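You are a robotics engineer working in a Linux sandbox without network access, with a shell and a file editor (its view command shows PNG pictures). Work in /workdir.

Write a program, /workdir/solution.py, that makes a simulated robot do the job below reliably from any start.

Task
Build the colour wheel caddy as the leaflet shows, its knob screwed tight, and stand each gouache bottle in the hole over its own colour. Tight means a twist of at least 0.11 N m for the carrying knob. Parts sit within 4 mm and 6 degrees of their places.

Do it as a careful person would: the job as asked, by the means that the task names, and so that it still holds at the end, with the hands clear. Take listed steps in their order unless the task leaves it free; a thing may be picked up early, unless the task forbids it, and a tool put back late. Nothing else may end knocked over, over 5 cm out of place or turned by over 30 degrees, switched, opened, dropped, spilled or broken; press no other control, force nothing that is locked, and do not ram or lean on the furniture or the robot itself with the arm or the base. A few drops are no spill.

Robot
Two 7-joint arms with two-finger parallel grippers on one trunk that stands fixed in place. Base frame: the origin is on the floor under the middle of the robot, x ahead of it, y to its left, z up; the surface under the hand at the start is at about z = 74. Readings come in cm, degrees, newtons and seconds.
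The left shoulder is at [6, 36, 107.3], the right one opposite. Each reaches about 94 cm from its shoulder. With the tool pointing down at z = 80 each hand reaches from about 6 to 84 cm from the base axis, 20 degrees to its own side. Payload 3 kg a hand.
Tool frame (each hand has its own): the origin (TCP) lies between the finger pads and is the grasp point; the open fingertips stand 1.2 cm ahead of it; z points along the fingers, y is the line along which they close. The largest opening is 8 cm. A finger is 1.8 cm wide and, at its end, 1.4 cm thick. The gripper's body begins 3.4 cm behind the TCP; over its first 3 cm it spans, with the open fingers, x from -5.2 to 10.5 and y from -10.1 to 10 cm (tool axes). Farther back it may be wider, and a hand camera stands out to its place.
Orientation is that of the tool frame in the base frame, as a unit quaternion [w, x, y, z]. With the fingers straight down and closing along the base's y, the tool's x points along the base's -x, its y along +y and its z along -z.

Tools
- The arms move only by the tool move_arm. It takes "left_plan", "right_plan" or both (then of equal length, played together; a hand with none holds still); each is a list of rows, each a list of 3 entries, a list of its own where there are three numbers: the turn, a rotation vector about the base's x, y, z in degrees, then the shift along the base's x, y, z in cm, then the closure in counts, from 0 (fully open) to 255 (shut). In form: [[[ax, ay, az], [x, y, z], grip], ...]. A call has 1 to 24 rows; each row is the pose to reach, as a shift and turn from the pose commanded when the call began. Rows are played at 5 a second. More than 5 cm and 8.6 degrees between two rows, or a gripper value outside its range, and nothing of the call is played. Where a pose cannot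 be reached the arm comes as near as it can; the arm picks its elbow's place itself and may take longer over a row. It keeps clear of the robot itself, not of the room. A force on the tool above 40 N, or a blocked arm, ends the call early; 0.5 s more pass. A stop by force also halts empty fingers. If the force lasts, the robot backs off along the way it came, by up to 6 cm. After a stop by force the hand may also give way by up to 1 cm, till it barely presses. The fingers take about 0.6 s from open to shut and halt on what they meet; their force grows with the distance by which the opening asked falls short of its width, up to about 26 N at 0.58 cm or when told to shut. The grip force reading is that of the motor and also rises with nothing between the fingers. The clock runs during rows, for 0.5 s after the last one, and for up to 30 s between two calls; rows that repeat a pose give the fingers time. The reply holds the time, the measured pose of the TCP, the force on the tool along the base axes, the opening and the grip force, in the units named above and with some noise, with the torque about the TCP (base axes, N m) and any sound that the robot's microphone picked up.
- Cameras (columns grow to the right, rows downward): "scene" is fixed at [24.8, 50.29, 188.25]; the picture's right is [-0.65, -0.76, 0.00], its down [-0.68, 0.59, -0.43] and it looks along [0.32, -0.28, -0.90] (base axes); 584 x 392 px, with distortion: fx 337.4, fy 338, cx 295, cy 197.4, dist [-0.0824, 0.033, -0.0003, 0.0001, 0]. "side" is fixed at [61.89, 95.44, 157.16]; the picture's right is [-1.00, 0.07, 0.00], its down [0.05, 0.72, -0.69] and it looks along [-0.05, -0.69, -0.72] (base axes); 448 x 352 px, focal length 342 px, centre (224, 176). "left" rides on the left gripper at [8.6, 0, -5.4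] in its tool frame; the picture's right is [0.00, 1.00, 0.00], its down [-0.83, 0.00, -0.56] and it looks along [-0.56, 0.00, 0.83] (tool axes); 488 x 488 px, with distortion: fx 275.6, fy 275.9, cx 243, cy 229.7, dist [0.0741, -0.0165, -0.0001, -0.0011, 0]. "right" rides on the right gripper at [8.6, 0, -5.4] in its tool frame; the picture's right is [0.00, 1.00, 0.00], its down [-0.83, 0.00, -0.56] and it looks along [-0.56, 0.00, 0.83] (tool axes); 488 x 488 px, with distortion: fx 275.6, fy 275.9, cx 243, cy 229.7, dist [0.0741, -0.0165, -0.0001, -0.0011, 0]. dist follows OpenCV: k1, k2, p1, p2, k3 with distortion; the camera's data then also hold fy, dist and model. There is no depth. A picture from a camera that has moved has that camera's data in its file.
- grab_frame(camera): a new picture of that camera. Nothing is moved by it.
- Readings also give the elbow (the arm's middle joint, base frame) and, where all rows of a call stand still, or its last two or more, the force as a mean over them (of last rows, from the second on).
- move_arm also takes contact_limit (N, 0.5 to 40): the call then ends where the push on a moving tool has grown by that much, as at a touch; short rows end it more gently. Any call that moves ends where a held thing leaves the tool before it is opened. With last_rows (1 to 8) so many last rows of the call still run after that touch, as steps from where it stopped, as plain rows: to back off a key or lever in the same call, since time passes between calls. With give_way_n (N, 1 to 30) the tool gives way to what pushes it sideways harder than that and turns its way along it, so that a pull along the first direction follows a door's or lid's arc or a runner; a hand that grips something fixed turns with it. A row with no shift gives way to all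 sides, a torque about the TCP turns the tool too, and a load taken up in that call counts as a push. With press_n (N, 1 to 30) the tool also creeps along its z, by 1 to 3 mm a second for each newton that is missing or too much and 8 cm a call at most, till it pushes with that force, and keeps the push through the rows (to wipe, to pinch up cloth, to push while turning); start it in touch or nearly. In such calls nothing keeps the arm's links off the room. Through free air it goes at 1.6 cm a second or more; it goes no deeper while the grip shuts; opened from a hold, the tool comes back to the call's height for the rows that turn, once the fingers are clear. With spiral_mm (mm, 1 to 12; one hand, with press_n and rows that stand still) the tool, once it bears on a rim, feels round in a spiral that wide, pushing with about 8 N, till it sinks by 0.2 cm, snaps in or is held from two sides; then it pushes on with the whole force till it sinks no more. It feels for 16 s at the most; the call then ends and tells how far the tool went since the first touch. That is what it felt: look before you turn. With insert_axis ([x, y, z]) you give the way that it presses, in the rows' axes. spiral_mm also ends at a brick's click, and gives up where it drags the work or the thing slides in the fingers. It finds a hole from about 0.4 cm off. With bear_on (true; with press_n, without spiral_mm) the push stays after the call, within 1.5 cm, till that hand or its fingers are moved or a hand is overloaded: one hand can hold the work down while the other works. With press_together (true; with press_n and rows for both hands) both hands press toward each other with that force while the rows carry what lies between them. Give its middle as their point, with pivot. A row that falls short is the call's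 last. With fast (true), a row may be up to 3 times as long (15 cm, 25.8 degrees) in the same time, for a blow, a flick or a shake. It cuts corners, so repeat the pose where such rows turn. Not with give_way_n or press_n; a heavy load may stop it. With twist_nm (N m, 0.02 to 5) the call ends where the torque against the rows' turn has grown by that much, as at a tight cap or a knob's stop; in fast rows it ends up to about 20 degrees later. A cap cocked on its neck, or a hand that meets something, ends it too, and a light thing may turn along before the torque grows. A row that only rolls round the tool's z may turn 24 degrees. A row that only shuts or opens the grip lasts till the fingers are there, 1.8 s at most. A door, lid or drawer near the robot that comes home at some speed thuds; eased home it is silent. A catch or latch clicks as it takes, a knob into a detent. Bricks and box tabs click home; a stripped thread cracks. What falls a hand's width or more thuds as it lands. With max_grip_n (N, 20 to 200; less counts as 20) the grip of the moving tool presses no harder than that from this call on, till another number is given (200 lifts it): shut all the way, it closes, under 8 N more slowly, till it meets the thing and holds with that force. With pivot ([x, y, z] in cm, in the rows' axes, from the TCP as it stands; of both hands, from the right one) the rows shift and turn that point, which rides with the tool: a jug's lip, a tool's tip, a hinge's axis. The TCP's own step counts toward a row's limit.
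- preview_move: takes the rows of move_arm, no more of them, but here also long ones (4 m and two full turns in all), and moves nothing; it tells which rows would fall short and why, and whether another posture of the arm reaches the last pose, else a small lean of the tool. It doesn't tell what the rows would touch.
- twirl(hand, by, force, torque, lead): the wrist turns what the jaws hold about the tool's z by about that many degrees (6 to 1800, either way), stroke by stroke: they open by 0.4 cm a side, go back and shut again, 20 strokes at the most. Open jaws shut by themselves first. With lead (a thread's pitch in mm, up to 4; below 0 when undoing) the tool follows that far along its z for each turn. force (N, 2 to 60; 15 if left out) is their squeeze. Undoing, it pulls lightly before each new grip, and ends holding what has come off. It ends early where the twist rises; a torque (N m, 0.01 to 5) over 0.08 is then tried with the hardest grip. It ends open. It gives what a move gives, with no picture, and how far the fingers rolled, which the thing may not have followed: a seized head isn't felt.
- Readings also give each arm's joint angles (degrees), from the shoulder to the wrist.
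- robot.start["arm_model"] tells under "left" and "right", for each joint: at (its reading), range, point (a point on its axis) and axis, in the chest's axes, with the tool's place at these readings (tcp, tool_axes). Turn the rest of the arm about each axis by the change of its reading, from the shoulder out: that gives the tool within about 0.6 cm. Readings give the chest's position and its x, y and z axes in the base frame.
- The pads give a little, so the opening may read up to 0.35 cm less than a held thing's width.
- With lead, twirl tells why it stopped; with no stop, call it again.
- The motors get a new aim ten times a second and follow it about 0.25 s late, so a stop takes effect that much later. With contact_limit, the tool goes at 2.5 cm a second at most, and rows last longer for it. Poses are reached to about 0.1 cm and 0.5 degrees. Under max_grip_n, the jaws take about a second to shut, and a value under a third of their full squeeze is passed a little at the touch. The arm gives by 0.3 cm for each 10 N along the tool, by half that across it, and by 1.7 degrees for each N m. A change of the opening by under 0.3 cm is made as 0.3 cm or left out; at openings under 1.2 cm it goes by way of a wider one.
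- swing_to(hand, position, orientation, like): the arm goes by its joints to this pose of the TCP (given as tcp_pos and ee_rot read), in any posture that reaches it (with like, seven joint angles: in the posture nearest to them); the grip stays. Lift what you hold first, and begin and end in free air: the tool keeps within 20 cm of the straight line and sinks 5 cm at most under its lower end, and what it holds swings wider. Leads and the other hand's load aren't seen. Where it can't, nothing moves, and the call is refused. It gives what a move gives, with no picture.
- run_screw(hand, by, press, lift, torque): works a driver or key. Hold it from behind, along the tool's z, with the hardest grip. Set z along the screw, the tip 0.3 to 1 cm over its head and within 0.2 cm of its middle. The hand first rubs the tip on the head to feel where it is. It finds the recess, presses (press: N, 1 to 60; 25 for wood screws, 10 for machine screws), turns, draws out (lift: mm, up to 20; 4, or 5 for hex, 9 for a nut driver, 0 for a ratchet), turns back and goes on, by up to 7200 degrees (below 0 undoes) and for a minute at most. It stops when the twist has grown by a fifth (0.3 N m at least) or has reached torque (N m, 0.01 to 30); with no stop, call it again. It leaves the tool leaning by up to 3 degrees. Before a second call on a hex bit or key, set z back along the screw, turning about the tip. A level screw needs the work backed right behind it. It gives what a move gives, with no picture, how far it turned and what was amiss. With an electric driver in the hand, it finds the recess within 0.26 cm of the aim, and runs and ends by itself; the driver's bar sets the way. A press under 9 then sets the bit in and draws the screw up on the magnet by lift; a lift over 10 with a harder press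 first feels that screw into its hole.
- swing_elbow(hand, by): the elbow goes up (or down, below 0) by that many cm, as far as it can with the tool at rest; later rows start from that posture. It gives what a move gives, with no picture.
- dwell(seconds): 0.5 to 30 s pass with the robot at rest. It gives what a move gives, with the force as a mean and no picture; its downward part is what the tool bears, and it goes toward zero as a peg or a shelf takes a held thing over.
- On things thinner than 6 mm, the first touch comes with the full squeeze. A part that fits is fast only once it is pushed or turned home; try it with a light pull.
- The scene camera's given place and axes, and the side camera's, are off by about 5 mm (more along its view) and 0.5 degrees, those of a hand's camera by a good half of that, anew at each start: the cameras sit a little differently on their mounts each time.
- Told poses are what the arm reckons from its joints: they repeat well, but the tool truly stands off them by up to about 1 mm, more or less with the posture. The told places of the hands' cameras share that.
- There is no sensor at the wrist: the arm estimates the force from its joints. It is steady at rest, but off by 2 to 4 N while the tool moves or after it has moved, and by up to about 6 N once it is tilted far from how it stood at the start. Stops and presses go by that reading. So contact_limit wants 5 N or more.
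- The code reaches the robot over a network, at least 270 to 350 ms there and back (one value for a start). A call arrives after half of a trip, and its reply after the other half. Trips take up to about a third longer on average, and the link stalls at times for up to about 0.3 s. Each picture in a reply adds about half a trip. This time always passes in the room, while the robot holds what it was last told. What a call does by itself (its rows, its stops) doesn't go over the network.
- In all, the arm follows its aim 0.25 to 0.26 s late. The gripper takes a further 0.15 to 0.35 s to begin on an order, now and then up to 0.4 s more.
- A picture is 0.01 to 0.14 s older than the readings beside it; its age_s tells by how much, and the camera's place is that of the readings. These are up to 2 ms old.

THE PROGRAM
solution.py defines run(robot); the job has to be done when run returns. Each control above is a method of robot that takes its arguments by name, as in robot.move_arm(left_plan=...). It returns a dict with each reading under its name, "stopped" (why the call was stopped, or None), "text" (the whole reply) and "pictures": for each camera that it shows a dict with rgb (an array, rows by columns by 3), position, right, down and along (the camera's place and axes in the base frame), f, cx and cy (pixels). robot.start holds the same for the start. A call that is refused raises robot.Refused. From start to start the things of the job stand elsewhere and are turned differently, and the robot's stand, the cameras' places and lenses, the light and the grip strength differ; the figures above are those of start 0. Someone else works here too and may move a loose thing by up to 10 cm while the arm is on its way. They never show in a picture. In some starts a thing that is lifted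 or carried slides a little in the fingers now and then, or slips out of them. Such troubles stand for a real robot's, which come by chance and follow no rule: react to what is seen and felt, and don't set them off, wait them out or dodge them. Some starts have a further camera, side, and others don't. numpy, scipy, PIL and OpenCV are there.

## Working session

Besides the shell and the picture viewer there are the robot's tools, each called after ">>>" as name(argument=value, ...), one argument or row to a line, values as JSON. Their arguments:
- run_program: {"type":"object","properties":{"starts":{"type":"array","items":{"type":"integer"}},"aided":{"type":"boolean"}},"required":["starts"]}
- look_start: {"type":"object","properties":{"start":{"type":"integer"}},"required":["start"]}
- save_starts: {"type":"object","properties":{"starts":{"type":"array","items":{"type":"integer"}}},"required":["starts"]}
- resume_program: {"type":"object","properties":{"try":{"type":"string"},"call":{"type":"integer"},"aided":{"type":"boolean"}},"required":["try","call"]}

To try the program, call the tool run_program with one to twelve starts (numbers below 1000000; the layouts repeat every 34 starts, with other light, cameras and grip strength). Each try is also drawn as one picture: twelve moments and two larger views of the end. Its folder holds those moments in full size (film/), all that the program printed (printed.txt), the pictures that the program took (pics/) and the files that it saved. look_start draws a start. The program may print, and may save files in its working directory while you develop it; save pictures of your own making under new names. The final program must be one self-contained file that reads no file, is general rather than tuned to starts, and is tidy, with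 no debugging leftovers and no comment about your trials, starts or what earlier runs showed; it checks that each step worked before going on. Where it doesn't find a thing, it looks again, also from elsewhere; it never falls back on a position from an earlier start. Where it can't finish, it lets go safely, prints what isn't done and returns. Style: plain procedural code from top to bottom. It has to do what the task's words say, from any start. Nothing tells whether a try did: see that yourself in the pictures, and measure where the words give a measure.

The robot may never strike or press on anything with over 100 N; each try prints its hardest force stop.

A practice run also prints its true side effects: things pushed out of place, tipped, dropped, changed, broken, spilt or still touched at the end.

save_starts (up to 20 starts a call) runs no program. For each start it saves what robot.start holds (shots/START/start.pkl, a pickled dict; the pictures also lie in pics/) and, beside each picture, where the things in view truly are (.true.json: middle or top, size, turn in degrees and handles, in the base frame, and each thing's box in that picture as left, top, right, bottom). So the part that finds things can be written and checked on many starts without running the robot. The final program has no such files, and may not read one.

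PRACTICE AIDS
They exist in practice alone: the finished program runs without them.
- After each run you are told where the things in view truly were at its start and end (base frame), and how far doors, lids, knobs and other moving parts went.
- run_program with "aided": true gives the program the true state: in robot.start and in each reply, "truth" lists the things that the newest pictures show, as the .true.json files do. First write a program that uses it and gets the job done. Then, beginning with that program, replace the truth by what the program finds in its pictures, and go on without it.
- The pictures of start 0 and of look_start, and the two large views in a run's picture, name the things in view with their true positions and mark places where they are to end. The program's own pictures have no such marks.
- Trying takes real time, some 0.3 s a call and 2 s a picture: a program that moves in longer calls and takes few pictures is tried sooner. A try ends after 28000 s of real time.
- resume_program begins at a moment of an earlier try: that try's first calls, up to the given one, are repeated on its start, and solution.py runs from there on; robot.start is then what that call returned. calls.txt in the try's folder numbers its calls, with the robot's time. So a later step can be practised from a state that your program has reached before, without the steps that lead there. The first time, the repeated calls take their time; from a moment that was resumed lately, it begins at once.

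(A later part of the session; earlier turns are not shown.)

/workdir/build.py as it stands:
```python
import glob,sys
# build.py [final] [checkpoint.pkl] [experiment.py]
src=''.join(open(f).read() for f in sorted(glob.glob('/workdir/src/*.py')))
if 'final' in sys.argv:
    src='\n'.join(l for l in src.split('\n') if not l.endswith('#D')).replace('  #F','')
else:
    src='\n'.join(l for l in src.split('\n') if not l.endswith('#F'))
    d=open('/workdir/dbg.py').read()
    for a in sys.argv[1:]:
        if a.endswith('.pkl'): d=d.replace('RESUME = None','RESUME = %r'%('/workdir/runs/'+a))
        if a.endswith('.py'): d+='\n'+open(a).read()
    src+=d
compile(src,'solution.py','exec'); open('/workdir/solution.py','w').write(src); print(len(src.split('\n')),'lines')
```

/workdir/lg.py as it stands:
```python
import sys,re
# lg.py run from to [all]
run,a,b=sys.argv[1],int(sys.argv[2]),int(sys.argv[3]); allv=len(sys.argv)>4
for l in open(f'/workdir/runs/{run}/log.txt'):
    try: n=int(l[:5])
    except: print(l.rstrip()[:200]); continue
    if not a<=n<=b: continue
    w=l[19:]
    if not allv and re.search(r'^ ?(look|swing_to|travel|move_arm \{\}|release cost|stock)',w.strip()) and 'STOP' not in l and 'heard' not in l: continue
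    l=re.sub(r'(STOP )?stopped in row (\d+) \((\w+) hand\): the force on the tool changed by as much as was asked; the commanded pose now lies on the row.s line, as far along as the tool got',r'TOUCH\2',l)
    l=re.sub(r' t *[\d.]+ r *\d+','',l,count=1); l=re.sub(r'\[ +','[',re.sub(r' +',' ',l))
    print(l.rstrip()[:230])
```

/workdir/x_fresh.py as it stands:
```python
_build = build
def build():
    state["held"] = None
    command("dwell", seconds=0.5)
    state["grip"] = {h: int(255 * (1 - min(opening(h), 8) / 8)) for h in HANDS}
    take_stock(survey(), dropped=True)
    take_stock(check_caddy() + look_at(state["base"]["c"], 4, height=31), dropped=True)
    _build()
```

```bash
cd /workdir && python3 build.py 036_start149/c_0246.pkl x_fresh.py && cat dbg.py
```

```text
2316 lines

# ---- development aids
import pickle, time, os
np.set_printoptions(precision=2, suppress=True, linewidth=200)
DBG = dict(n=0, log=None, truth=[], dumps=0, t0=time.time())
RESUME = None


def note(*a, brief=0, count=0, loud=0):
    if DBG["log"] is None:
        DBG["log"] = open("log.txt", "w", buffering=1)
    r = state.get("reading", {})
    if brief or count:
        DBG["n"] += 1
    if brief:
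        h = a[1].get("hand") or DBG.get("hand", "left")
        a = (*a, *[x for h in HANDS if norm(np.array(r[h + "_tcp_pos"]) - park_place(h)) > 2 for x in (h[0], r[h + "_tcp_pos"], "F", r.get(h + "_mean force", r[h + "_wrist_force"]), "w", r[h + "_gripper_width"])], "STOP " + str(r["stopped"]) if r["stopped"] else "",
             {k: v for k, v in r.items() if not k.startswith(("left_", "right_", "chest", "left joints", "right joints", "stopped")) and k not in ("t", "text", "truth", "pictures", "stopped")} or "")
    line = "%4d t%6.1f r%4.0f " % (DBG["n"], r.get("t", 0), time.time() - DBG["t0"]) + " ".join(str(x) for x in a).replace("np.float64", "").replace("np.int64", "").replace("array", "")
    DBG["log"].write(line + "\n")
    if loud > 1:
        print(line)


def truth_error(t):
    c = [x for x in DBG["truth"] if t["kind"] in x["name"]]
    if not c:
        return ""
    m = middle(t) + state["scale"] * {"plate": 0.5, "base": 2.6}.get(t["kind"], 0) * t["R"][:, 2]
    x = min(c, key=lambda x: norm(m - x["centre"]))
    return "TRUE[%s e%s tilt %.1f/%s]" % (x["name"].split()[0], m - x["centre"], tilt(t), x["tilt"])


def small(v):
    if isinstance(v, dict) and "image" in v:
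        return dict({k: x for k, x in v.items() if k not in ("mask", "masked")}, image=np.round(v["image"]).astype(np.uint8))
    return type(v)(small(x) for x in v) if isinstance(v, (list, tuple)) else v


def dump(tag, data):
    DBG["dumps"] += 1
    pickle.dump((small(data), {k: v for k, v in state.items() if k not in ("robot", "cloth")}, DBG["truth"]), open("d_%s_%04d.pkl" % (tag, DBG["n"]), "wb"))


def checkpoint(tag):
    note("CHECKPOINT", tag)
    pickle.dump(({k: (np.float16(v) if k == "cloth" else v) for k, v in state.items() if k != "robot"}, DBG["n"]), open("c_%04d.pkl" % DBG["n"], "wb"))
    DBG.setdefault("tags", []).append(tag)
    return DBG["tags"][-DBG.get("patience", 18):] == [tag] * DBG.get("patience", 18)


def resume(robot):
    grab = robot.grab_frame
    DBG["truth"] = robot.start.get("truth", [])

    def spy(**k):
        r = grab(**k)
        new = DBG["new"] = r.get("truth", [])
        DBG["truth"] = new + [x for x in DBG["truth"] if not any(x["name"] == y["name"] and ("pillar" not in x["name"] or norm(np.array(x["centre"]) - y["centre"]) < 6) for y in new)]
        return r
    robot.grab_frame = spy
    if RESUME:
        st, DBG["n"] = pickle.load(open(RESUME, "rb"))
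        state.update(st, cloth=np.float32(st["cloth"]))
    return RESUME


def from_dump(robot, path):
    resume(robot)
    data, st, DBG["truth"] = pickle.load(open("/workdir/runs/" + path, "rb"))
    state.update(st, robot=robot, cloth=np.zeros(GRID.shape[:2], np.float32))
    if "left_tcp_pos" in robot.start:
        state["reading"] = robot.start
    return data


def tr(kind, near):
    x = min([x for x in DBG["new"] if kind in x["name"]] + [dict(centre=[0, 0, 0], tilt=99)], key=lambda x: norm(np.array(x["centre"]) - near))
    return x["centre"], x["tilt"]


def brief(*kinds):
    return " ".join("%s%s/%s/%s" % (x["name"].split()[-1][:3], x["centre"], x["tilt"], x.get("turn", x.get("yaw"))) for k in kinds for x in DBG["new"] if k in x["name"])


def report():
    print("built", len(state["built"]), "calls", DBG["n"], "real %.0f" % (time.time() - DBG["t0"]))
```

>>> resume_program(
  try="036_start149",
  call=528,
  aided=true,
)

```text
start 149: the program ran to its end; ended at 2530 s after 745 calls; force stops 0; side effects: none; picture: runs/037_start149/film.png
truly, at the start (base frame, cm): colour wheel base middle [62.7, -6.1, 78.5], turned -77.0 degrees; spacer pillar middle [53.6, 37.0, 76.0], turned 83.0 degrees; spacer pillar middle [48.3, 19.7, 76.0], turned 140.0 degrees; spacer pillar middle [44.2, 11.4, 76.0], turned -167.0 degrees; spacer pillar middle [43.7, -21.2, 76.0], turned 115.0 degrees; guide plate middle [68.7, 26.5, 74.9], turned -119.0 degrees; red gouache bottle middle [64.9, -38.8, 78.7], turned -98.0 degrees; orange gouache bottle middle [78.3, -21.4, 78.7], turned 165.0 degrees; yellow gouache bottle middle [58.1, -27.1, 78.7], turned -97.0 degrees; green gouache bottle middle [71.9, -39.3, 78.7], turned -160.0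 degrees; teal gouache bottle middle [85.5, -39.0, 74.8], turned 85.0 degrees; blue gouache bottle middle [63.6, -23.4, 78.7], turned -21.0 degrees; purple gouache bottle middle [78.4, -45.1, 78.7], turned 117.0 degrees; pink gouache bottle middle [62.3, -46.7, 78.7], turned 69.0 degrees; carrying knob middle [52.6, -42.5, 75.4], turned -93.0 degrees; caddy project board middle [64.3, -8.2, 74.1], turned -93.0 degrees
truly, at the end (base frame, cm): colour wheel base middle [62.6, -6.3, 78.5], turned -75.0 degrees; spacer pillar middle [59.8, -4.7, 77.9], turned -127.0 degrees; spacer pillar middle [61.0, -9.2, 77.9], turned 55.0 degrees; spacer pillar middle [64.3, -3.5, 77.9], turned -53.0 degrees; guide plate middle [62.7, -6.4, 80.9], turned -75.0 degrees; red gouache bottle middle [69.0, -4.5, 79.9], turned -83.0 degrees; orange gouache bottle middle [66.0, -0.5, 79.9], turned -99.0 degrees; yellow gouache bottle middle [61.0, 0.1, 79.9], turned -113.0 degrees; green gouache bottle middle [56.9, -3.0, 79.9], turned 36.0 degrees; teal gouache bottle middle [56.3, -8.1, 79.9], turned -31.0 degrees; blue gouache bottle middle [59.4, -12.1, 79.9], turned -6.0 degrees; purple gouache bottle middle [64.4, -12.7, 79.9], turned -123.0 degrees; pink gouache bottle middle [68.3, -9.6, 79.9], turned 173.0 degrees; carrying knob middle [62.6, -6.3, 85.1], turned 49.0 degrees
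built 14 calls 991 real 2789
```

```bash
cd /workdir && cat mis.sh sm.sh && ./mis.sh 037 220
```

```text
#!/bin/bash
for r in runs/$1_*; do echo == $r; grep -E "MISHAP|NOT SEATED|passed its limit|leant|REFUSED|roll aside|carried|SLID" $r/log.txt | sed -E 's/ t *[0-9.]+ r *[0-9]+//; s/the (left|right) hand was stopped in row [0-9]+ \((left|right) hand\): //; s/; the commanded.*//; s/ at call.*//' | cut -c1-${2:-140}; done
#!/bin/bash
python3 lg.py $1 ${2:-0} ${3:-9999} | grep -E "PLAN|MISHAP|feel|SLID|NOT SEAT|STOP|heard" | grep -v "torque grew" | sed -e 's/ tool \[.*//' | cut -c1-${4:-170}
== runs/037_start149
 301 NOT SEATED pillar 4
 325 carried [-3.    2.96  0.  ] [-3.01  2.98 -0.02]
 374 MISHAP the pillar is not where it was
 974 carried [ 2.81 -3.   -0.  ] [ 2.86 -2.98  0.  ]
```

View /workdir/runs/037_start149/film.png

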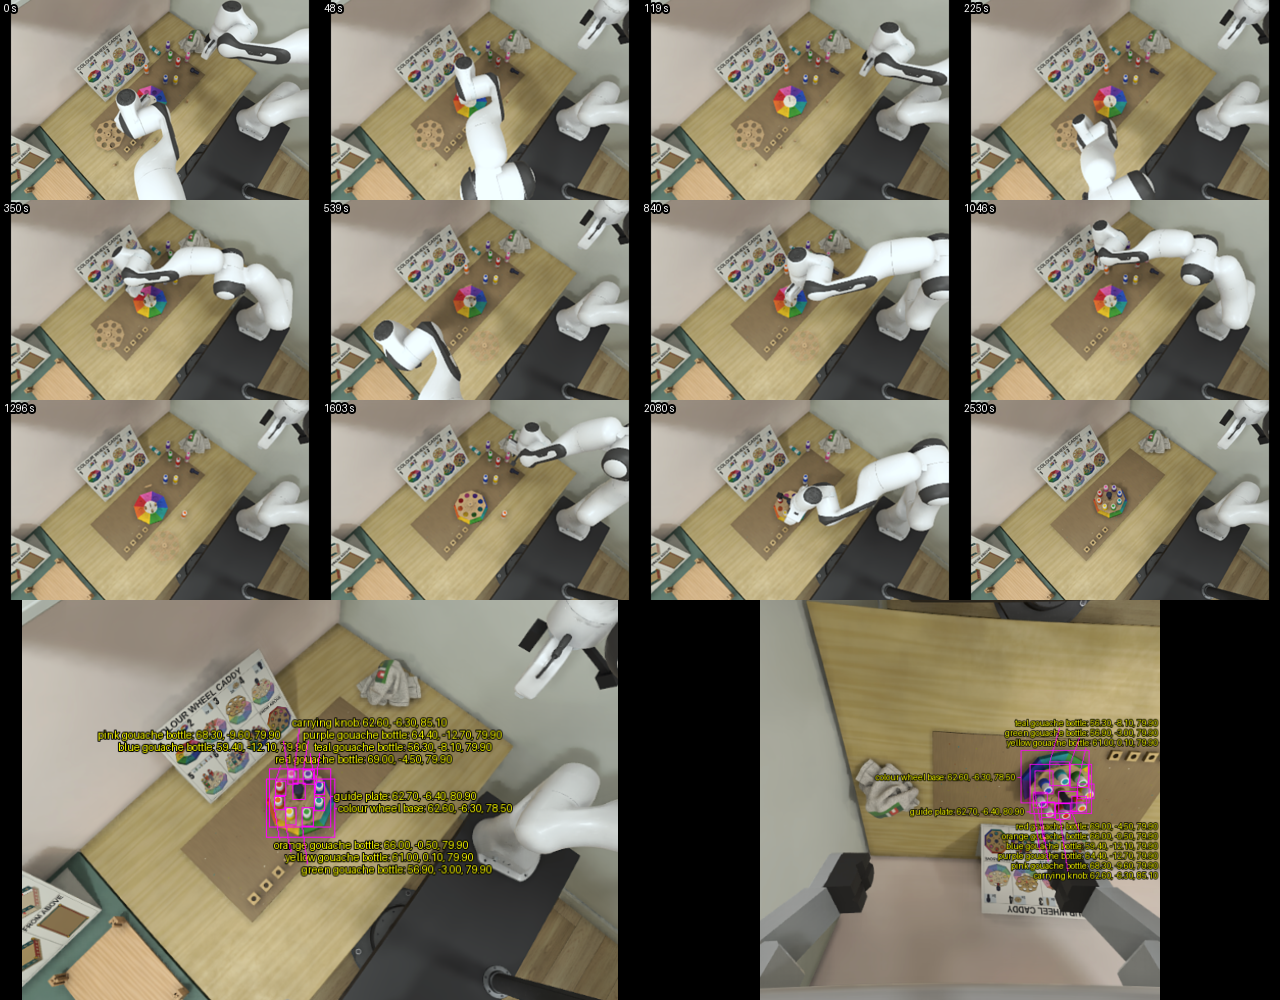

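```bash
cd /workdir && cp -r src src_bak10 && cat src/a_head.py src/b_vision.py
```

```text
"""Build the colour wheel caddy and stand each gouache bottle over its own colour.

Lengths are in cm and angles in degrees. A thing is a dict with its kind, its
origin "c" and its axes "R" (z runs along its own upright axis).
"""
from functools import partial

import cv2
import numpy as np
from scipy.optimize import least_squares, linear_sum_assignment
from scipy.spatial.transform import Rotation

UP = np.array([0.0, 0.0, 1.0])
HANDS = ("left", "right")
SIDE = {"left": 1, "right": -1}
TOOL_DOWN = np.diag([-1.0, 1.0, -1.0])
STRAIGHT_ELBOW, LINK_RADIUS, RELEASE_SLACK, SNUG, ROLLING_WIDTH = 38, 6.2, 0.9, 0.5, 1.8
CAMERA_AT = np.array([8.6, 0.0, -5.4])
CAMERA_AXES = np.array([[0, 1, 0], [-0.8281, 0, -0.5607], [-0.5607, 0, 0.8281]])

# The paints' hues, in the order of the base's sectors (anticlockwise from above), and the leaflet's steps.
HUE = {"red": 6, "orange": 23, "yellow": 47, "green": 113, "teal": 184, "blue": 230, "purple": 266, "pink": 332}
PILLARS = ("pillar 1", "pillar 2", "pillar 3", "pillar 4")
STEPS = (PILLARS, ("plate",), ("knob",), ("green", "yellow", "orange", "red"), ("pink", "purple", "blue", "teal"))
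SLOTS = sum(STEPS, ())
ROD_GRIP, KNOB_GRIP, KNOB_TWIST, EASY_REACH, AWKWARD, MISHAP_LIMIT = 6.5, 5.2, 0.3, 73.5, 11, 30
MISHAP_LIMIT = 9  #D

# Nominal sizes; one common scale is measured on the base.
BASE_APOTHEM, PLATE_APOTHEM = 10.5, 9.1
BOTTLE_RING, PIN_RING, PLATE_HOLE = 6.774, 3.39, 1.67
BASE_THICK, PLATE_THICK, BOARD_THICK = 2.2, 0.6, 0.6
POCKET_DEPTH, PEG, PILLAR_BODY, BOSS = 0.87, 0.8, 4.0, 1.6
BOARD_HALF, DESK_HEIGHT, DESK_FRONT = (17.0, 40.0), 74.0, 42.0
LEAFLET_HALF, LEAFLET_TALL, LEAFLET_LEAN = 21.0, 29.7, 22.5
HOLDERS_AT, HOLDERS_HALF = np.array([-12.35, 26.2, 0]), np.array([1.7, 9.9, 1.25])
# Each kind as a stack of cylinders (from, to, radius) along its z, and the rims (z, radius) that show.
STACK = {"pillar": [(0, 0.8, 0.36), (0.8, 4.8, 0.75), (4.8, 5.6, 0.36)],
         "bottle": [(0, 7.2, 1.58), (7.2, 10.0, 1.27)],
         "knob": [(0, 3.95, 1.07), (3.95, 6.15, 1.72), (6.15, 6.5, 1.3)],
         "plate": [(-0.6, 0, 9.5), (0, 1.6, 1.59)],
         "base": [(-2.2, 0, 11.0), (0, 7.4, 0.36)],
         "board": [], "leaflet": []}
RIMS = {"pillar": [(0, 0.3), (0.8, 0.75), (4.8, 0.75), (5.6, 0.3)],
        "bottle": [(0.05, 1.58), (1.1, 1.58), (4.25, 1.58), (7.6, 1.27), (10.0, 1.27), (10.0, 0.89)],
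        "knob": [(0, 1.07), (6.5, 1.3)]}

# The part of the desk that is searched, as a grid.
CELL = 0.2
GRID = np.stack(np.meshgrid(np.arange(22, 112, CELL), np.arange(-78, 76, CELL), [0.0], indexing="ij"), -1)[:, :, 0]

state = {}


# ---------------------------------------------------------------- geometry

def norm(v):
    return np.linalg.norm(v, axis=-1)


def unit(v):
    v = np.asarray(v, float)
    return v / np.maximum(norm(v), 1e-9)[..., None]


def flat(v):
    return np.asarray(v, float) * [1, 1, 0]


def polar(radius, angle):
    a = np.radians(angle)
    return np.stack([radius * np.cos(a), radius * np.sin(a), 0 * (radius * a)], -1)


def heading(v):
    return np.degrees(np.arctan2(v[..., 1], v[..., 0]))


def wrap(angle, period=360):
    return (angle + period / 2) % period - period / 2


def turn(vector):
    return Rotation.from_rotvec(np.radians(vector)).as_matrix()


def turn_vector(R):
    return np.degrees(Rotation.from_matrix(R).as_rotvec())


def angle_between(a, b):
    return np.degrees(np.arccos(np.clip((unit(a) * unit(b)).sum(-1), -1, 1)))


def turn_onto(a, b):
    """The shortest turn that takes direction a to direction b."""
    return turn(unit(np.cross(a, b)) * angle_between(a, b))


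def tool_axes(yaw, pitch=0):
    """Fingers down; a positive pitch points them toward the hand camera's side."""
    return turn([0, 0, yaw]) @ turn([0, pitch, 0]) @ TOOL_DOWN


def make(kind, c, R=None, **more):
    return dict(kind=kind, c=np.array(c, float), R=np.eye(3) if R is None else R, **more)


def point_on(thing, local):
    return thing["c"] + state["scale"] * np.asarray(local, float) @ thing["R"].T


def placed(P, R, points):
    return P[:, None] + np.einsum("nij,kj->nki", R, points)


def in_tool(thing, P, R):
    return dict(thing, c=(thing["c"] - P) @ R, R=R.T @ thing["R"])


def in_room(thing, P, R):
    return dict(thing, c=P + R @ thing["c"], R=R @ thing["R"])


def length(kind):
    return STACK[kind][-1][1]


def middle(thing):
    return point_on(thing, [0, 0, length(thing["kind"]) / 2 if thing["kind"] in RIMS else 0])


def lying(kind, centre, yaw, rise=0):
    R = turn([0, 0, yaw]) @ turn([0, 90 - rise, 0])
    return make(kind, centre - state["scale"] * length(kind) / 2 * R[:, 2], R)


def tilt(thing):
    return angle_between(thing["R"][:, 2], UP)


def cylinders(thing):
    """A thing as cylinders (foot, axis, height, radius, middles of the holes that one can see through)."""
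    s, kind = state["scale"], thing["kind"]
    holes = point_on(thing, polar(BOTTLE_RING, np.arange(8) * 45.0)) if kind == "plate" else ()
    return [(point_on(thing, [0, 0, a]), thing["R"][:, 2], (b - a) * s, r * s, holes if a < 0 else ()) for a, b, r in STACK[kind]]


def solids_of(things, but=None):
    return [c for t in things if t is not but for c in cylinders(t)]


def cylinder_distance(points, foot, axis, height, radius):
    p = points - foot
    a = p @ axis
    out = np.sqrt(np.maximum((p * p).sum(-1) - a * a, 0)) - radius
    a = np.abs(a - height / 2) - height / 2
    return np.hypot(np.maximum(a, 0), np.maximum(out, 0)) + np.minimum(np.maximum(a, out), 0)


def box_distance(points, centre, R, half):
    d = np.abs((points - centre) @ R) - half
    return norm(np.maximum(d, 0)) + np.minimum(d.max(-1), 0)


def hidden(points, eye, solids, slack):
    """Which points lie behind one of the cylinders, each shrunk by the slack."""
    out = np.zeros(len(points), bool)
    ray = eye - points
    for foot, axis, height, radius, holes in solids:
        p = points - foot
        a, da = p @ axis, ray @ axis + 1e-9
        t1, t2 = (slack - a) / da, (height - slack - a) / da
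        lo, hi = np.maximum(np.minimum(t1, t2), 0), np.minimum(np.maximum(t1, t2), 1)
        p, d = p - a[:, None] * axis, ray - da[:, None] * axis
        t = np.clip(-(p * d).sum(1) / ((d * d).sum(1) + 1e-9), lo, hi)
        behind = (lo < hi) & (norm(p + t[:, None] * d) < radius - slack)
        for hole in holes:
            gaps = [norm(np.cross(points + t[:, None] * ray - hole, axis)) for t in (lo, hi)]
            behind &= np.maximum(*gaps) > PLATE_HOLE * state["scale"] - 0.1
        out |= behind
    return out


# ---------------------------------------------------------------- pictures

def make_view(picture, hand, width):
    axes = np.array([picture["right"], picture["down"], picture["along"]], float)
    R = Rotation.from_matrix(axes.T @ CAMERA_AXES).as_matrix()
    image = cv2.GaussianBlur(picture["rgb"].astype(np.float32), (0, 0), 0.7)
    return dict(hand=hand, width=width, R=R, P=np.array(picture["position"]) - R @ CAMERA_AT, image=image,
                f=np.array([picture["f"], picture.get("fy", picture["f"])]),
                centre=np.array([picture["cx"], picture["cy"]]), dist=np.array(picture.get("dist", np.zeros(5))))


def camera(view):
    """The camera's place and axes, with the correction of its mount."""
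    eye = state["eye"][view["hand"]]
    return view["P"] + view["R"] @ (CAMERA_AT + eye[:3]), CAMERA_AXES @ (view["R"] @ turn(eye[3:])).T


def project(view, points):
    origin, axes = camera(view)
    p = (points - origin) @ axes.T
    z = np.maximum(p[..., 2], 1e-3)
    x, y = p[..., 0] / z, p[..., 1] / z
    k1, k2, p1, p2, k3 = view["dist"]
    r2 = np.minimum(x * x + y * y, 2.5)
    g = 1 + r2 * (k1 + r2 * (k2 + r2 * k3))
    u = x * g + 2 * p1 * x * y + p2 * (r2 + 2 * x * x)
    v = y * g + 2 * p2 * x * y + p1 * (r2 + 2 * y * y)
    return np.clip(np.stack([u, v], -1) * view["f"] + view["centre"], -5000, 5000)


def sample(image, uv, how=cv2.INTER_LINEAR):
    if not len(uv):
        return np.zeros(uv.shape[:-1] + image.shape[2:], image.dtype)
    grid = uv.astype(np.float32).reshape(len(uv), -1, 2)
    return cv2.remap(image, grid, None, how).reshape(uv.shape[:-1] + image.shape[2:])


def open_part(view):
    """The part of a picture that the hand itself does not cover."""
    known = state["calibrated"][view["hand"]]
    if view.get("masked") != known:
        mask = np.zeros(view["image"].shape[:2], np.float32)
        mask[3:445, 3:-3] = 1
        grow, gap = (0.15 if known else 0.7), view["width"] / 2
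        for side in (-1, 1):
            corners = [(x * (wide + grow), side * y, z) for z, wide, thick in ((1.1 + grow, 0.9, 1.4), (-3.7, 1.1, 2.7))
                       for x in (-1, 1) for y in (gap - grow, gap + thick + grow)]
            hull = cv2.convexHull(project(view, view["P"] + np.array(corners) @ view["R"].T).astype(np.int32))
            cv2.fillConvexPoly(mask, hull, 0)
        view["mask"], view["masked"] = mask, known
    return view["mask"]


def sees(view, points, solids=()):
    shown = sample(open_part(view), project(view, points)) > 0.99
    return shown & ~hidden(points, camera(view)[0], solids, -0.08)


# ---------------------------------------------------------------- fitting outlines to pictures

def circle(centre, radius, count):
    angles = np.arange(count) * 360 / count
    return np.asarray(centre) + polar(radius, angles), polar(1, angles + 90)


def line(a, b, count):
    a, b = np.asarray(a, float), np.asarray(b, float)
    return a + ((np.arange(count) + 0.5) / count)[:, None] * (b - a), np.tile(unit(b - a), (count, 1))


def octagon(apothem, z):
    corners = polar(apothem / np.cos(np.pi / 8), np.arange(9) * 45 - 22.5) + z * UP
    return [line(a, b, 8) for a, b in zip(corners, corners[1:])]


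def faces(kind, points, eye):
    """Which points on a thing it does not hide itself from an eye, all in its own frame."""
    return ~hidden(points, eye, [(a * UP, UP, b - a, r, ()) for a, b, r in STACK[kind]], 0.02)


def outline(kind, eye):
    """Points and tangents of the edges that show from an eye, both in the thing's own frame."""
    if kind == "base":
        parts = octagon(BASE_APOTHEM, 0) + [circle([0, 0, 0], 4.365, 32)]
        parts += [line(polar(4.6, a), polar(11.2, a), 8) for a in np.arange(8) * 45 + 22.5]
        parts += [circle(c, 1.641, 12) for c in polar(BOTTLE_RING, np.arange(8) * 45)]
        parts += [circle(c, 0.404, 10) for c in polar(PIN_RING, np.arange(4) * 90 + 45)]
    elif kind == "plate":
        parts = octagon(PLATE_APOTHEM, 0) + [circle([0, 0, BOSS], 1.59, 20), circle([0, 0, BOSS], 0.433, 10)]
        parts += [circle(c, PLATE_HOLE, 16) for c in polar(BOTTLE_RING, np.arange(8) * 45)]
        parts += [circle(c, 0.46, 10) for c in polar(PIN_RING, np.arange(4) * 90 + 45)]
    elif kind == "board":
        corners = np.array([[1, 1, 0], [-1, 1, 0], [-1, -1, 0], [1, -1, 0], [1, 1, 0]]) * [*BOARD_HALF, 0]
        parts = [line(a, b, int(norm(b - a))) for a, b in zip(corners, corners[1:])]
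    elif kind == "leaflet":
        corners = np.array([[0, 1, 1], [0, 1, 0], [0, -1, 0], [0, -1, 1]]) * [0, LEAFLET_HALF, LEAFLET_TALL]
        parts = [line(a, b, 40) for a, b in zip(corners / state["scale"], corners[1:] / state["scale"])]
    else:
        parts = [circle([0, 0, z], r, int(8 + 10 * r)) for z, r in RIMS[kind]]
        away = norm(flat(eye))
        for a, b, r in STACK[kind]:
            if away > r:
                spread = np.degrees(np.arccos(r / away))
                for side in polar(r, heading(eye) + np.array([-spread, spread])):
                    parts.append(line(side + (a + 0.15) * UP, side + (b - 0.15) * UP, int(1 + 2.5 * (b - a))))
    points, tangents = (np.concatenate(p) for p in zip(*parts))
    keep = faces(kind, points, eye)
    return points[keep], tangents[keep]


def find_edges(view, points, tangents, reach):
    """For each outline point the nearest clear edge across it: its pixel, the normal and a weight."""
    uv = project(view, points)
    along = unit(project(view, points + 0.01 * tangents) - uv)
    across = along[:, ::-1] * [-1, 1]
    steps = np.arange(-reach - 1.5, reach + 1.51, 0.5)
    grid = uv[:, None] + steps[:, None] * across[:, None]
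    strip = sum(sample(view["image"], grid + k * along[:, None], cv2.INTER_CUBIC) for k in (-1.2, 0, 1.2)) / 3
    slope, steps = norm(strip[:, 2:] - strip[:, :-2]), steps[2:-2]
    mid = slope[:, 1:-1]
    peaks = mid * (mid >= slope[:, 2:]) * (mid > slope[:, :-2])
    best = (np.sqrt(peaks) * np.exp(-0.5 * (steps / (0.7 * reach)) ** 2)).argmax(1)
    rows = np.arange(len(points))
    a, b, c = slope[rows, best], slope[rows, best + 1], slope[rows, best + 2]
    offset = steps[best] + np.clip(0.25 * (a - c) / (a - 2 * b + c - 1e-9), -0.5, 0.5)
    weight = np.clip((peaks[rows, best] - 2) / 8, 0, 1)
    return uv + offset[:, None] * across, across, weight


def visible_outline(thing, view, solids):
    eye = (camera(view)[0] - thing["c"]) @ thing["R"] / state["scale"]
    points, tangents = outline(thing["kind"], eye)
    keep = sees(view, point_on(thing, points), solids)
    return points[keep], tangents[keep]


def fit(thing, views, shift, twist, reaches, solids=()):
    """Pull a thing's outline onto the edges in the views.

    shift and twist tell how far it may be off along and about the robot's axes. The result's
    "score" is the share of its outline that lies on edges.
    """
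    spread, x = np.r_[np.ones(3) * shift, np.ones(3) * twist], np.zeros(6)
    free, start = np.flatnonzero(spread), middle(thing)

    def posed(x):
        spin = turn(x[3:])
        return dict(thing, c=start + x[:3] + spin @ (thing["c"] - start), R=spin @ thing["R"])

    def misses(moved, found):
        return np.concatenate([((project(v, point_on(moved, p)) - uv) * n).sum(1) for v, p, uv, n, _ in found])

    result = dict(thing, score=0.0, seen=0)
    for reach in reaches:
        found = []
        for view in views:
            points, tangents = visible_outline(result, view, solids)
            if len(points) > 3:
                found.append((view, points, *find_edges(view, point_on(result, points), tangents @ result["R"].T, reach)))
        if not found:
            return dict(result, score=0.0, seen=0)
        strength, miss = np.concatenate([f[4] for f in found]), misses(result, found)
        J = np.stack([(misses(posed(x + 1e-3 * np.eye(6)[i]), found) - miss) * 1e3 for i in free], 1)
        prior, step = np.diag(4 / spread[free] ** 2), np.zeros(len(free))
        for _ in range(6):
            w = strength / (1 + ((miss + J @ step) / (reach / 3)) ** 2) ** 2
            step = -np.linalg.solve(J.T @ (J * w[:, None]) + prior, J.T @ (w * miss) + prior @ x[free])
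        x[free] += step
        result = dict(posed(x), seen=len(miss), score=np.mean(strength * np.exp(-(miss + J @ step) ** 2)))
    return result
```

```bash
cd /workdir && cat src/d_arm.py src/g_run.py
```

```text
# ---------------------------------------------------------------- the arms and the room around them

def forward(hand, q):
    """Tool places and axes, and the joints' points and axes, for a batch of joint angles."""
    model, chest = state["arms"][hand], state["chest"]
    R, shift, points, axes = np.tile(np.eye(3), (len(q), 1, 1)), np.zeros((len(q), 3)), [], []
    for j, (axis, point) in enumerate(zip(unit(model["axis"]), np.array(model["point"]))):
        points.append(R @ point + shift)
        axes.append(R @ axis)
        joint = turn((q[:, j] - model["at"][j])[:, None] * axis)
        shift = shift + np.einsum("nij,nj->ni", R, point - joint @ point)
        R = R @ joint
    return R @ model["tcp"] + shift + chest, R @ np.array(model["tool_axes"]).T, np.stack(points, 1) + chest, np.stack(axes, 1)


def shoulder(hand):
    return state["chest"] + state["arms"][hand]["point"][0]


def inverse(hand, P, R, seed=None):
    """Elbow-up joint angles for a batch of tool poses, and whether they reach them."""
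    limits = np.array(state["arms"][hand]["range"]) + [4, -4]
    limits[3, 0] = STRAIGHT_ELBOW
    if seed is None:
        bearing = heading(P - 21 * R[:, :, 2] - shoulder(hand))
        roll = SIDE[hand] * (heading(R[:, :, 1]) - 90 - bearing)
        seed = np.tile([0.0, 15, 0, 110, 0, 50, 0], (len(P), 1))
        seed[:, 0], seed[:, 6] = -SIDE[hand] * bearing, limits[6].mean() + wrap(roll - limits[6].mean())
    q = np.array(seed, float)
    for left in range(28, -1, -1):
        p, r, points, axes = forward(hand, q)
        miss = np.c_[P - p, 20 * np.radians(turn_vector(R @ r.transpose(0, 2, 1)))]
        J = np.concatenate([np.cross(axes, p[:, None] - points), 20 * axes], 2)
        solve = J @ np.linalg.inv(J.transpose(0, 2, 1) @ J + np.eye(6))
        drift = np.radians(q) * [0, 0, -0.5, 0, 0, 0, 0] * (left > 5)
        step = drift + np.einsum("nij,nj->ni", solve, miss - np.einsum("nji,nj->ni", J, drift))
        step /= np.maximum(1, np.abs(step).max(1, keepdims=True) / 0.4)
        q = np.clip(q + np.degrees(step), limits[:, 0], limits[:, 1])
    return q, norm(miss) < 0.1


def hand_points(width):
    """Points on the hand in the tool frame, with the room that each wants around it."""
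    fingers = [(x * wide, side * (width / 2 + y * thick), z) for side in (-1, 1) for x in (-1, 0, 1) for y in (0, 0.5, 1)
               for z, wide, thick in ((1.08, 0.9, 1.4), (0.54, 0.9, 1.4), (0, 0.9, 1.5), (-1.1, 1, 1.9), (-2.3, 1.05, 2.3))]
    body = [(x, y, -3.6) for x in np.linspace(-2, 2, 5) for y in np.linspace(-10.2, 10.2, 21)]
    body += [(x * wide, y, z) for x in (-1, 1) for y in np.linspace(-10.2, 10.2, 9) for z, wide in ((-5.5, 2.6), (-8, 3), (-11, 3.3))]
    body += [(x, y, -3.9) for x in (-5.2, -4.1, -3, 3, 4, 5, 6, 7.1, 8.2, 9.3, 10.5) for y in (-1.7, -0.6, 0.6, 1.7)]
    body += [(x, y, z) for x in (-5.2, 10.5) for y in (-1.7, 1.7) for z in (-6, -8)]
    body += [p + z * UP for p in polar(5.4, np.arange(12) * 30.0) for z in (-11, -14, -17, -20, -23.5, -27, -30)]
    body += [(x, y, z) for x in (-2.5, 2.5) for y in (-9.5, 9.5) for z in (-13, -16.5)]
    return np.array(fingers + body, float), np.r_[np.full(len(fingers), 0.1), np.full(len(body), 0.45)]


def rim_points(thing):
    rims = [circle([0, 0, z], r, 8 + 2 * int(r))[0] for a, b, r in STACK[thing["kind"]] for z in (a, (a + b) / 2, b)]
    return point_on(thing, np.concatenate(rims))


def link_points(hand, q):
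    """Middles of balls, LINK_RADIUS wide, that cover an arm from the elbow to the wrist; the forearm bulges toward the other arm."""
    _, _, joints, axes = forward(hand, q)
    elbow, wrist, inward = joints[:, 3], joints[:, 4], -SIDE[hand] * axes[:, 5] * np.sign(state["arms"][hand]["axis"][5][1])
    shares = ((1, 0), (0.5, 0), (0.25, 0), (0, 0), (0.45, 4), (0.3, 6.5), (0.15, 7), (0, 7.5), (0, 4))
    return np.stack([wrist + share * (elbow - wrist) + bulge * inward for share, bulge in shares] + [joints[:, 6]], 1)


def solid_distance(points, solids):
    """From points to the nearest cylinder; far ones are skipped."""
    distance = np.full(points.shape[:-1], 9.0)
    lo, hi = points.reshape(-1, 3).min(0), points.reshape(-1, 3).max(0)
    for foot, axis, height, radius, _ in solids:
        centre, extent = foot + axis * height / 2, np.abs(axis) * height / 2 + radius * np.sqrt(np.maximum(1 - axis ** 2, 0)) + 9
        if (centre + extent > lo).all() and (centre - extent < hi).all():
            near = (np.abs(points - centre) < extent).all(-1)
            distance[near] = np.minimum(distance[near], cylinder_distance(points[near], foot, axis, height, radius))
    return distance


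def room_distance(hand, points, things):
    """From points, grouped by pose, to the furniture, the robot's other parts and some things."""
    other = HANDS[1 - HANDS.index(hand)]
    robot = [(flat(shoulder(h)), UP, shoulder(h)[2] + 10, 12, ()) for h in HANDS] + [(park_place(other) - 2 * UP, UP, 40, 13, ())]
    distance = solid_distance(points, solids_of(things) + robot)
    if not state["leaflet"]:
        return np.minimum(distance, points[..., 2] - state["desk"] - 12)
    board, scale = state["board"], state["scale"]
    local = (points - board["c"]) @ board["R"]
    back = (state["leaflet"]["c"] - board["c"]) @ board["R"][:, 0] + 19
    return np.min([distance, points[..., 2] - state["desk"], leaflet_distance(points) - 0.7, holder_distance(points),
                   box_distance(local, -UP, np.eye(3), [scale * BOARD_HALF[0], scale * BOARD_HALF[1], 1]),
                   local[..., 1] - state["desk ends"][0] - 1, state["desk ends"][1] + 6 - local[..., 1], back - local[..., 0]], axis=0)


def pose_costs(hand, P, R, width, things, rise=0, leeway=0):
    """How awkward each tool pose is; infinite where it collides or, up to a rise above it, is out of reach."""
    points, room = hand_points(width)
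    world, cost = placed(P, R, points), np.full(len(P), np.inf)
    clear = room_distance(hand, world, things) - room
    finger = room < 0.2
    ok = np.flatnonzero(clear.min(1) > -leeway)
    if not len(ok):
        return cost
    q, reached = inverse(hand, P[ok], R[ok])
    if rise:
        reached &= inverse(hand, P[ok] + rise * UP, R[ok], q)[1]
    limits = np.array(state["arms"][hand]["range"])
    links = room_distance(hand, link_points(hand, q), things).min(1) - LINK_RADIUS
    cloth = np.maximum(on_grid(state["cloth"], world[ok]) - world[ok, :, 2], 0)
    value = (3 * ramp(clear[ok][:, finger].min(1), 0.9, 0) ** 2 + 3 * ramp(clear[ok][:, ~finger].min(1), 2, 0) ** 2
             + 1.5 * cloth[:, finger].max(1) + 0.7 * cloth[:, ~finger].max(1)
             + 2 * ramp(q[:, 3], 65, STRAIGHT_ELBOW) ** 2 + np.abs(q[:, 4]) / 100 + 3 * ramp(np.abs(q[:, 4]), 110, 140)
             + np.abs(q[:, 6] - limits[6].mean()) / 400 + 3 * ramp(q[:, 0], 45, 75)
             + 2 * ramp(np.minimum(q - limits[:, 0], limits[:, 1] - q).min(1), 25, 4) ** 2 + 3 * ramp(links, 2, 0) ** 2)
    cost[ok] = np.where(reached & (links > -leeway), value, np.inf)
    return cost


# ---------------------------------------------------------------- moving

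def command(name, **arguments):
    state["reading"] = getattr(state["robot"], name)(**arguments)
    note(name, {k: v for k, v in arguments.items() if k not in ("left_plan", "right_plan", "like", "orientation", "position")}, brief=1)  #D
    held = state["held"]
    if held and opening(held["hand"]) < 0.4 * held["width"]:
        state["held"], state["fallen"] = None, held["kind"]
        raise RuntimeError(f"the {held['kind']} has slipped out of the fingers")
    return state["reading"]


def pose(hand):
    w, x, y, z = state["reading"][hand + "_ee_rot"]
    return np.array(state["reading"][hand + "_tcp_pos"], float), Rotation.from_quat([x, y, z, w]).as_matrix()


def opening(hand):
    return state["reading"][hand + "_gripper_width"]


def move(hand, P, R=None, step=3.0, rest=0, ease=1, **options):
    """Go straight to a pose, slowing down if ease is above 1; tells why the move was stopped, if it was."""
    here, axes = pose(hand)
    shift, spin = P - here, np.zeros(3) if R is None else turn_vector(R @ axes.T)
    count = int(np.clip(np.ceil(ease * max(norm(shift) / step, norm(spin) / 7)), 1, 24 - rest))
    rows = [[list(spin * share), list(shift * share), state["grip"][hand]] for share in 1 - (np.arange(count)[::-1] / count) ** ease]
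    reply = command("move_arm", **{hand + "_plan": rows + rows[-1:] * rest}, **options)
    if "leant on" in reply["text"] or "blocked" in (reply["stopped"] or ""):
        back = unit(here - pose(hand)[0]) + 2 * UP
        command("move_arm", **{hand + "_plan": [[[0, 0, 0], list(back * share), state["grip"][hand]] for share in (0.5, 1)]})
        raise RuntimeError(f"the {hand} arm touched something")
    return reply["stopped"]


def free_move(hand, P, R=None, step=3.0):
    """A move that is meant to touch nothing."""
    for _ in range(2):
        stopped = move(hand, P, R, step)
        if stopped:
            raise RuntimeError(f"the {hand} hand was {stopped}")
        if norm(pose(hand)[0] - P) < 0.6:
            return
    raise RuntimeError(f"the {hand} hand did not get where it should")


def set_opening(hand, width):
    state["grip"][hand] = int(np.clip(255 * (1 - width / 8), 0, 255))
    move(hand, pose(hand)[0], rest=2)


def shut(hand):
    state["grip"][hand] = 255
    move(hand, pose(hand)[0], rest=4)


def all_things():
    return caddy() + state["loose"]


def path_room(hand, postures, points):
    """The least room on the way by the joints from posture to posture."""
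    q = np.concatenate([np.linspace(a, b, 2 + int(np.abs(b - a).max() / 2.5)) for a, b in zip(postures, postures[1:])])
    P, R, _, _ = forward(hand, q)
    room = room_distance(hand, placed(P, R, points), all_things()).min(1)
    return np.minimum(room, room_distance(hand, link_points(hand, q), all_things()).min(1) - LINK_RADIUS)


def swing(hand, start, end):
    """Go by the joints from one posture to another, in halves if the robot refuses the whole."""
    P, R, _, _ = forward(hand, end[None])
    x, y, z, w = Rotation.from_matrix(R[0]).as_quat()
    try:
        stopped = command("swing_to", hand=hand, position=list(P[0]), orientation=[w, x, y, z], like=list(end))["stopped"]
    except state["robot"].Refused:
        note("REFUSED", start.round(), end.round(), state["reading"][hand + "_joint angles"], count=1)  #D
        if np.abs(end - start).max() < 25:
            return free_move(hand, P[0], R[0])
        swing(hand, start, (start + end) / 2)
        return swing(hand, (start + end) / 2, end)
    if stopped:
        raise RuntimeError(f"the {hand} arm's swing was stopped ({stopped})")


def travel(hand, P, R):
    """Rise straight up, swing over everything to above a pose, and sink straight to it."""
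    here, axes = pose(hand)
    points = hand_points(opening(hand))[0]
    if state["held"]:
        points = np.r_[points, rim_points(state["held"])]
    hang = [-(points @ r[2]).min() for r in (axes, R)]
    middle_way = shoulder(hand) + polar(44, heading((here + P) / 2 - shoulder(hand)))
    now, best = np.array([state["reading"][hand + "_joint angles"]]), None
    for detour, level in [(d, z) for d in (0, 1) for z in (13.5, 17.5, 22, 27)]:
        places = [p + UP * max(0, state["desk"] + level + h - p[2]) for p, h in zip((here, P), hang)]
        turned = [axes, R]
        if detour:
            places.insert(1, flat(middle_way) + UP * (state["desk"] + level + max(hang) + 4))
            turned.insert(1, tool_axes(heading(R[:, 1]) - 90))
        q, reached = inverse(hand, np.array(places), np.array(turned))
        if places[0][2] > here[2] + 0.3:
            q[:1], reached[:1] = inverse(hand, places[0][None], axes[None], now)
        else:
            q[0], reached[0] = now[0], True
        if reached.all():
            room = path_room(hand, q, points)
            wanted = min(2.0, room[0] - 0.3, room[-1] - 0.3)
            if best is None or room.min() > best[0]:
                best = room.min(), places, q
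            if room.min() > max(wanted, 0.5):
                best = room.min(), places, q
                break
    if best is None or best[0] < 0:
        raise RuntimeError(f"no clear way for the {hand} hand")
    _, places, q = best
    note("travel", hand, P, "level", level, "detour", detour, "room %.1f" % best[0], "q", q[-1].round())  #D
    if places[0][2] > here[2] + 0.3:
        free_move(hand, places[0], axes, 4)
    for start, end in zip(q, q[1:]):
        swing(hand, start, end)
    if places[-1][2] > P[2] + 0.3:
        free_move(hand, P, R, 4)


def park_place(hand):
    return np.array([30, 38 * SIDE[hand], DESK_HEIGHT + 60])


def park(hand):
    if norm(pose(hand)[0] - park_place(hand)) > 2:
        travel(hand, park_place(hand), tool_axes(0))


def make_way_for(hand):
    park(HANDS[1 - HANDS.index(hand)])


def look(hand):
    picture = state["robot"].grab_frame(camera=hand)["pictures"][hand]
    note("look", hand, count=1)  #D
    return make_view(picture, hand, opening(hand))


def look_at(point, count, hands=HANDS, height=24.0):
    """Pictures of a place from several sides, taken by the hand that gets there best."""
    yaws, pitches = (a.ravel() for a in np.meshgrid(np.arange(0, 360, 30.0), [20, 10, 0, -12, -25, -40]))
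    R = np.array([tool_axes(yaw, pitch) for yaw, pitch in zip(yaws, pitches)])
    eyes = flat(point) + (state["desk"] + height) * UP - polar((state["desk"] + height - point[2]) * np.tan(np.radians(20 - pitches)), yaws)
    P = eyes - R @ CAMERA_AT
    costs = {h: pose_costs(h, P, R, 8, all_things()) + np.abs(pitches) / 30 for h in hands}
    hand = min(hands, key=lambda h: np.sort(np.minimum(costs[h], 20))[:12].sum() - 4 * (norm(pose(h)[0] - park_place(h)) > 2))
    traits, chosen = np.c_[eyes / 12, R[:, :, 0], 2.5 * R[:, :, 2]], []
    for _ in range(count):
        novelty = np.min([np.minimum(norm(traits - traits[k]), 2) for k in chosen] + [np.full(len(P), 2)], axis=0)
        merit = 2 * novelty - costs[hand]
        if np.isfinite(merit.max()):
            chosen.append(int(merit.argmax()))
    if chosen:
        make_way_for(hand)
        widen(hand)
    views = []
    for k in sorted(chosen, key=lambda k: wrap(yaws[k] - heading(point - shoulder(hand)) + 45 * SIDE[hand])):
        travel(hand, P[k], R[k])
        views.append(look(hand))
    return views


def widen(hand):
    if state["grip"][hand]:
        set_opening(hand, 8)



# ---------------------------------------------------------------- the job

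def inspect(thing):
    """Look closely at a thing that lies or is in doubt; false if it is not there."""
    views = look_at(middle(thing), 3, height=22)
    dump("inspect", (views, thing))  #D
    if views and not (follow(thing, views) and (thing["kind"] != "pillar" or thing["score"] > 0.45)):
        if thing["kind"] == "pillar":
            state["no pillar"].append(middle(thing))
        forget(thing)
        take_stock(views)
        return False
    for other in state["loose"]:
        if other is not thing and norm(middle(other) - middle(thing)) < 12 and len(in_sight(other, views)) > 1:
            follow(other, views)
    if thing["kind"] == "bottle":
        beside = on_grid(state["cloth"], point_on(thing, 7 * UP) + polar(3.5, np.arange(8) * 45.0)).max() > state["desk"] + 1
        thing["covered"] = beside or mean_likeness(side_colours(thing, views, others(thing), 5.5, 7), thing["paint"]) < 0.6
    thing["inspected"] = True
    return True


def blockers(thing, planner):
    """The fewest things that have to go before a planner finds a plan for a thing; pillars come out again for what lies between them."""
    free = PILLARS * bool(on_base(thing) and "plate" not in state["built"])
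    near = [t for t in others(thing) if t["kind"] in RIMS and ("slot" not in t or t["slot"] in free) and norm(middle(t) - middle(thing)) < 32]
    near.sort(key=lambda t: ("slot" not in t, -norm(middle(t) - middle(thing))))
    if not planner(thing, near):
        return []
    for other in list(near):
        fewer = [t for t in near if t is not other]
        if fewer and planner(thing, fewer):
            near = fewer
    return near


def cut_off():
    """The bottles that the filled caddy would make much harder to reach."""
    def ease(thing, things):
        return min(hold_costs(hand, levelled(thing), holds_on(thing), things, 8).min() for hand in HANDS)

    filled = [state["base"]] + [seat(slot) for slot in SLOTS]
    near = [t for t in loose("bottle") if not t.get("moves") and norm(t["c"] - state["base"]["c"]) < 35]
    return [t for t in near if ease(t, filled) > ease(t, caddy()) + 2.5]


def choices(*groups):
    """Things with a planner to try on each: the wanted ones, those in their way, rolling, and last the awkward grips."""
    for wanted in groups:
        easy = [(thing, partial(plan_for, slots=slots, limit=AWKWARD)) for thing, slots in wanted]
        yield from easy
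        for thing, planner in easy:
            for other in blockers(thing, planner):
                yield other, partial(plan_for, limit=AWKWARD)
        yield from ((thing, rolling_plan) for thing, _ in wanted if thing.get("rolls", 0) < 2)
        for thing, slots in wanted:
            for planner in (partial(plan_for, slots=slots), rolling_plan):
                yield thing, planner
                for other in blockers(thing, planner):
                    yield other, plan_for
                    yield from ((t, plan_for) for t in blockers(other, plan_for))
                    yield other, rolling_plan


def advance(slots):
    """Make one move, or take one look, that brings one of the slots nearer to being filled."""
    kind = kind_of(slots[0])
    things = sorted(loose(kind), key=lambda t: (
        len(t.get("tried", ())) // 2, not on_base(t), not t.get("moves"), is_upright(t) == (kind == "pillar"), t["score"] < 0.6))
    wanted = [(t, [t["paint"]] if kind == "bottle" else slots) for t in things if kind != "bottle" or t["paint"] in slots]
    early = cut_off() if kind == "knob" else stray_plates() or [t for t in things if kind == "pillar" and on_base(t)]
    for thing, planner in choices([(t, slots * (t["kind"] == "pillar" and len(early) == 1)) for t in early], wanted):
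        if not thing.get("inspected") and (tilt(thing) > 8 or thing["score"] < 0.6) and not inspect(thing):
            return
        plan = planner(thing)
        if plan:
            return carry_out(thing, plan) if "goal" in plan else roll_aside(thing, plan)
    for thing, _ in wanted:
        if not (thing.get("cramped") or on_base(thing)) and norm(middle(thing) - state["base"]["c"]) < 14:
            return thing.update(cramped=True)
    for thing in loose(kind) * (kind == "pillar"):
        state["no pillar"].append(middle(thing))
        forget(thing)
    if not lacking(kind):
        raise RuntimeError(f"there is no way to bring the {kind} to its place")
    search()


def carry_out(thing, plan):
    hand, goal = plan["hand"], plan["goal"]
    note("PLAN", thing["kind"], thing.get("paint"), middle(thing), "tilt %.0f" % tilt(thing), hand, plan["hold"], "cost %.1f" % plan["cost"], goal.get("slot"), goal["c"], tilt(goal).round())  #D
    if "slot" in thing:
        state["built"].remove(thing.pop("slot"))
        state["loose"].append(thing)
    state["doubt"] = middle(thing)
    take(thing, plan)
    state["doubt"], state["fallen"] = None, None
    lift(hand)
    check_hold(hand)
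    if "slot" in goal:
        put_in(hand, goal["slot"])
    else:
        set_down(hand, goal)


def recover():
    """After a mishap: free the hand, then see anew how the caddy and the things around the mishap are."""
    hand = max(HANDS, key=lambda h: norm(pose(h)[0] - park_place(h)))
    if state["held"]:
        put_aside(hand)
    place = pose(hand)[0] if state["doubt"] is None else state["doubt"]
    state["held"], state["doubt"] = None, None
    views = look_at(flat(place) + state["desk"] * UP, 4, height=31)
    find_lacking(views, [])
    views += check_caddy()
    take_stock(views, dropped=True)
    dump("recover", views)  #D


def build():
    """Work through the leaflet's steps, going back to any part that turns out not to sit."""
    mishaps, ready, troubled, checked = 0, False, False, 0
    ready = bool(RESUME)  #D
    for _ in range(140):
        if checkpoint(state["built"][-1:]):  #D
            return  #D
        done = next((k for k, step in enumerate(STEPS) if not set(step) <= set(state["built"])), len(STEPS))
        try:
            if not ready:
                set_up()
                ready = True
            elif troubled:
                recover()
                troubled = False
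            elif done > 2 and not state["tight"]:
                tighten()
            elif done in (0, 3, 4) and state["carries"] < 4 and norm(easier_place() - state["base"]["c"]) > 1.5:
                carry_caddy(easier_place())
            elif done == len(STEPS) and norm(state.get("caddy home", state["base"]["c"]) - state["base"]["c"]) > 3.2:
                carry_caddy(state["caddy home"])
            elif done in (1, len(STEPS)) and checked != done:
                check_caddy()
                checked = done
            elif done == len(STEPS):
                return
            else:
                checked = 0 if stray_plates() else min(checked, done)
                advance([slot for slot in STEPS[done] if slot not in state["built"]])
        except (RuntimeError, state["robot"].Refused) as mishap:
            note("MISHAP", mishap, "at call", DBG["n"], loud=1)  #D
            print("Mishap:", mishap)  #F
            mishaps, troubled = mishaps + (1 if ready else 8), ready
        if mishaps > MISHAP_LIMIT or state["surveys"] > 8:
            return


def finish():
    """Let go of anything that is still held, and take both hands clear."""
    for hand in sorted(HANDS, key=lambda h: -norm(pose(h)[0] - park_place(h))):
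        try:
            if state["held"] and state["held"]["hand"] == hand:
                lower_and_let_go(hand)
            park(hand)
        except (RuntimeError, state["robot"].Refused) as mishap:
            print("Mishap:", mishap)


def run(robot):
    state.update(robot=robot, reading=robot.start, held=None, fallen=None, doubt=None, built=[], tight=False, surveys=0, carries=0,
                 cloth=np.zeros(GRID.shape[:2], np.float32), grip={h: 0 for h in HANDS})
    state["no pillar"] = []
    state["tints"] = {}  #D
    if resume(robot):  #D
        return build(), finish(), report()  #D
    state.update(arms=robot.start["arm_model"], chest=np.array(robot.start["chest position"]))
    build()
    finish()
    missing = [slot for slot in SLOTS if slot not in state["built"]]
    missing += ["the knob's tightening"] * (not state["tight"])
    print("Not done: " + ", ".join(missing) if missing else "The caddy is built and filled.")
    report()  #D
```

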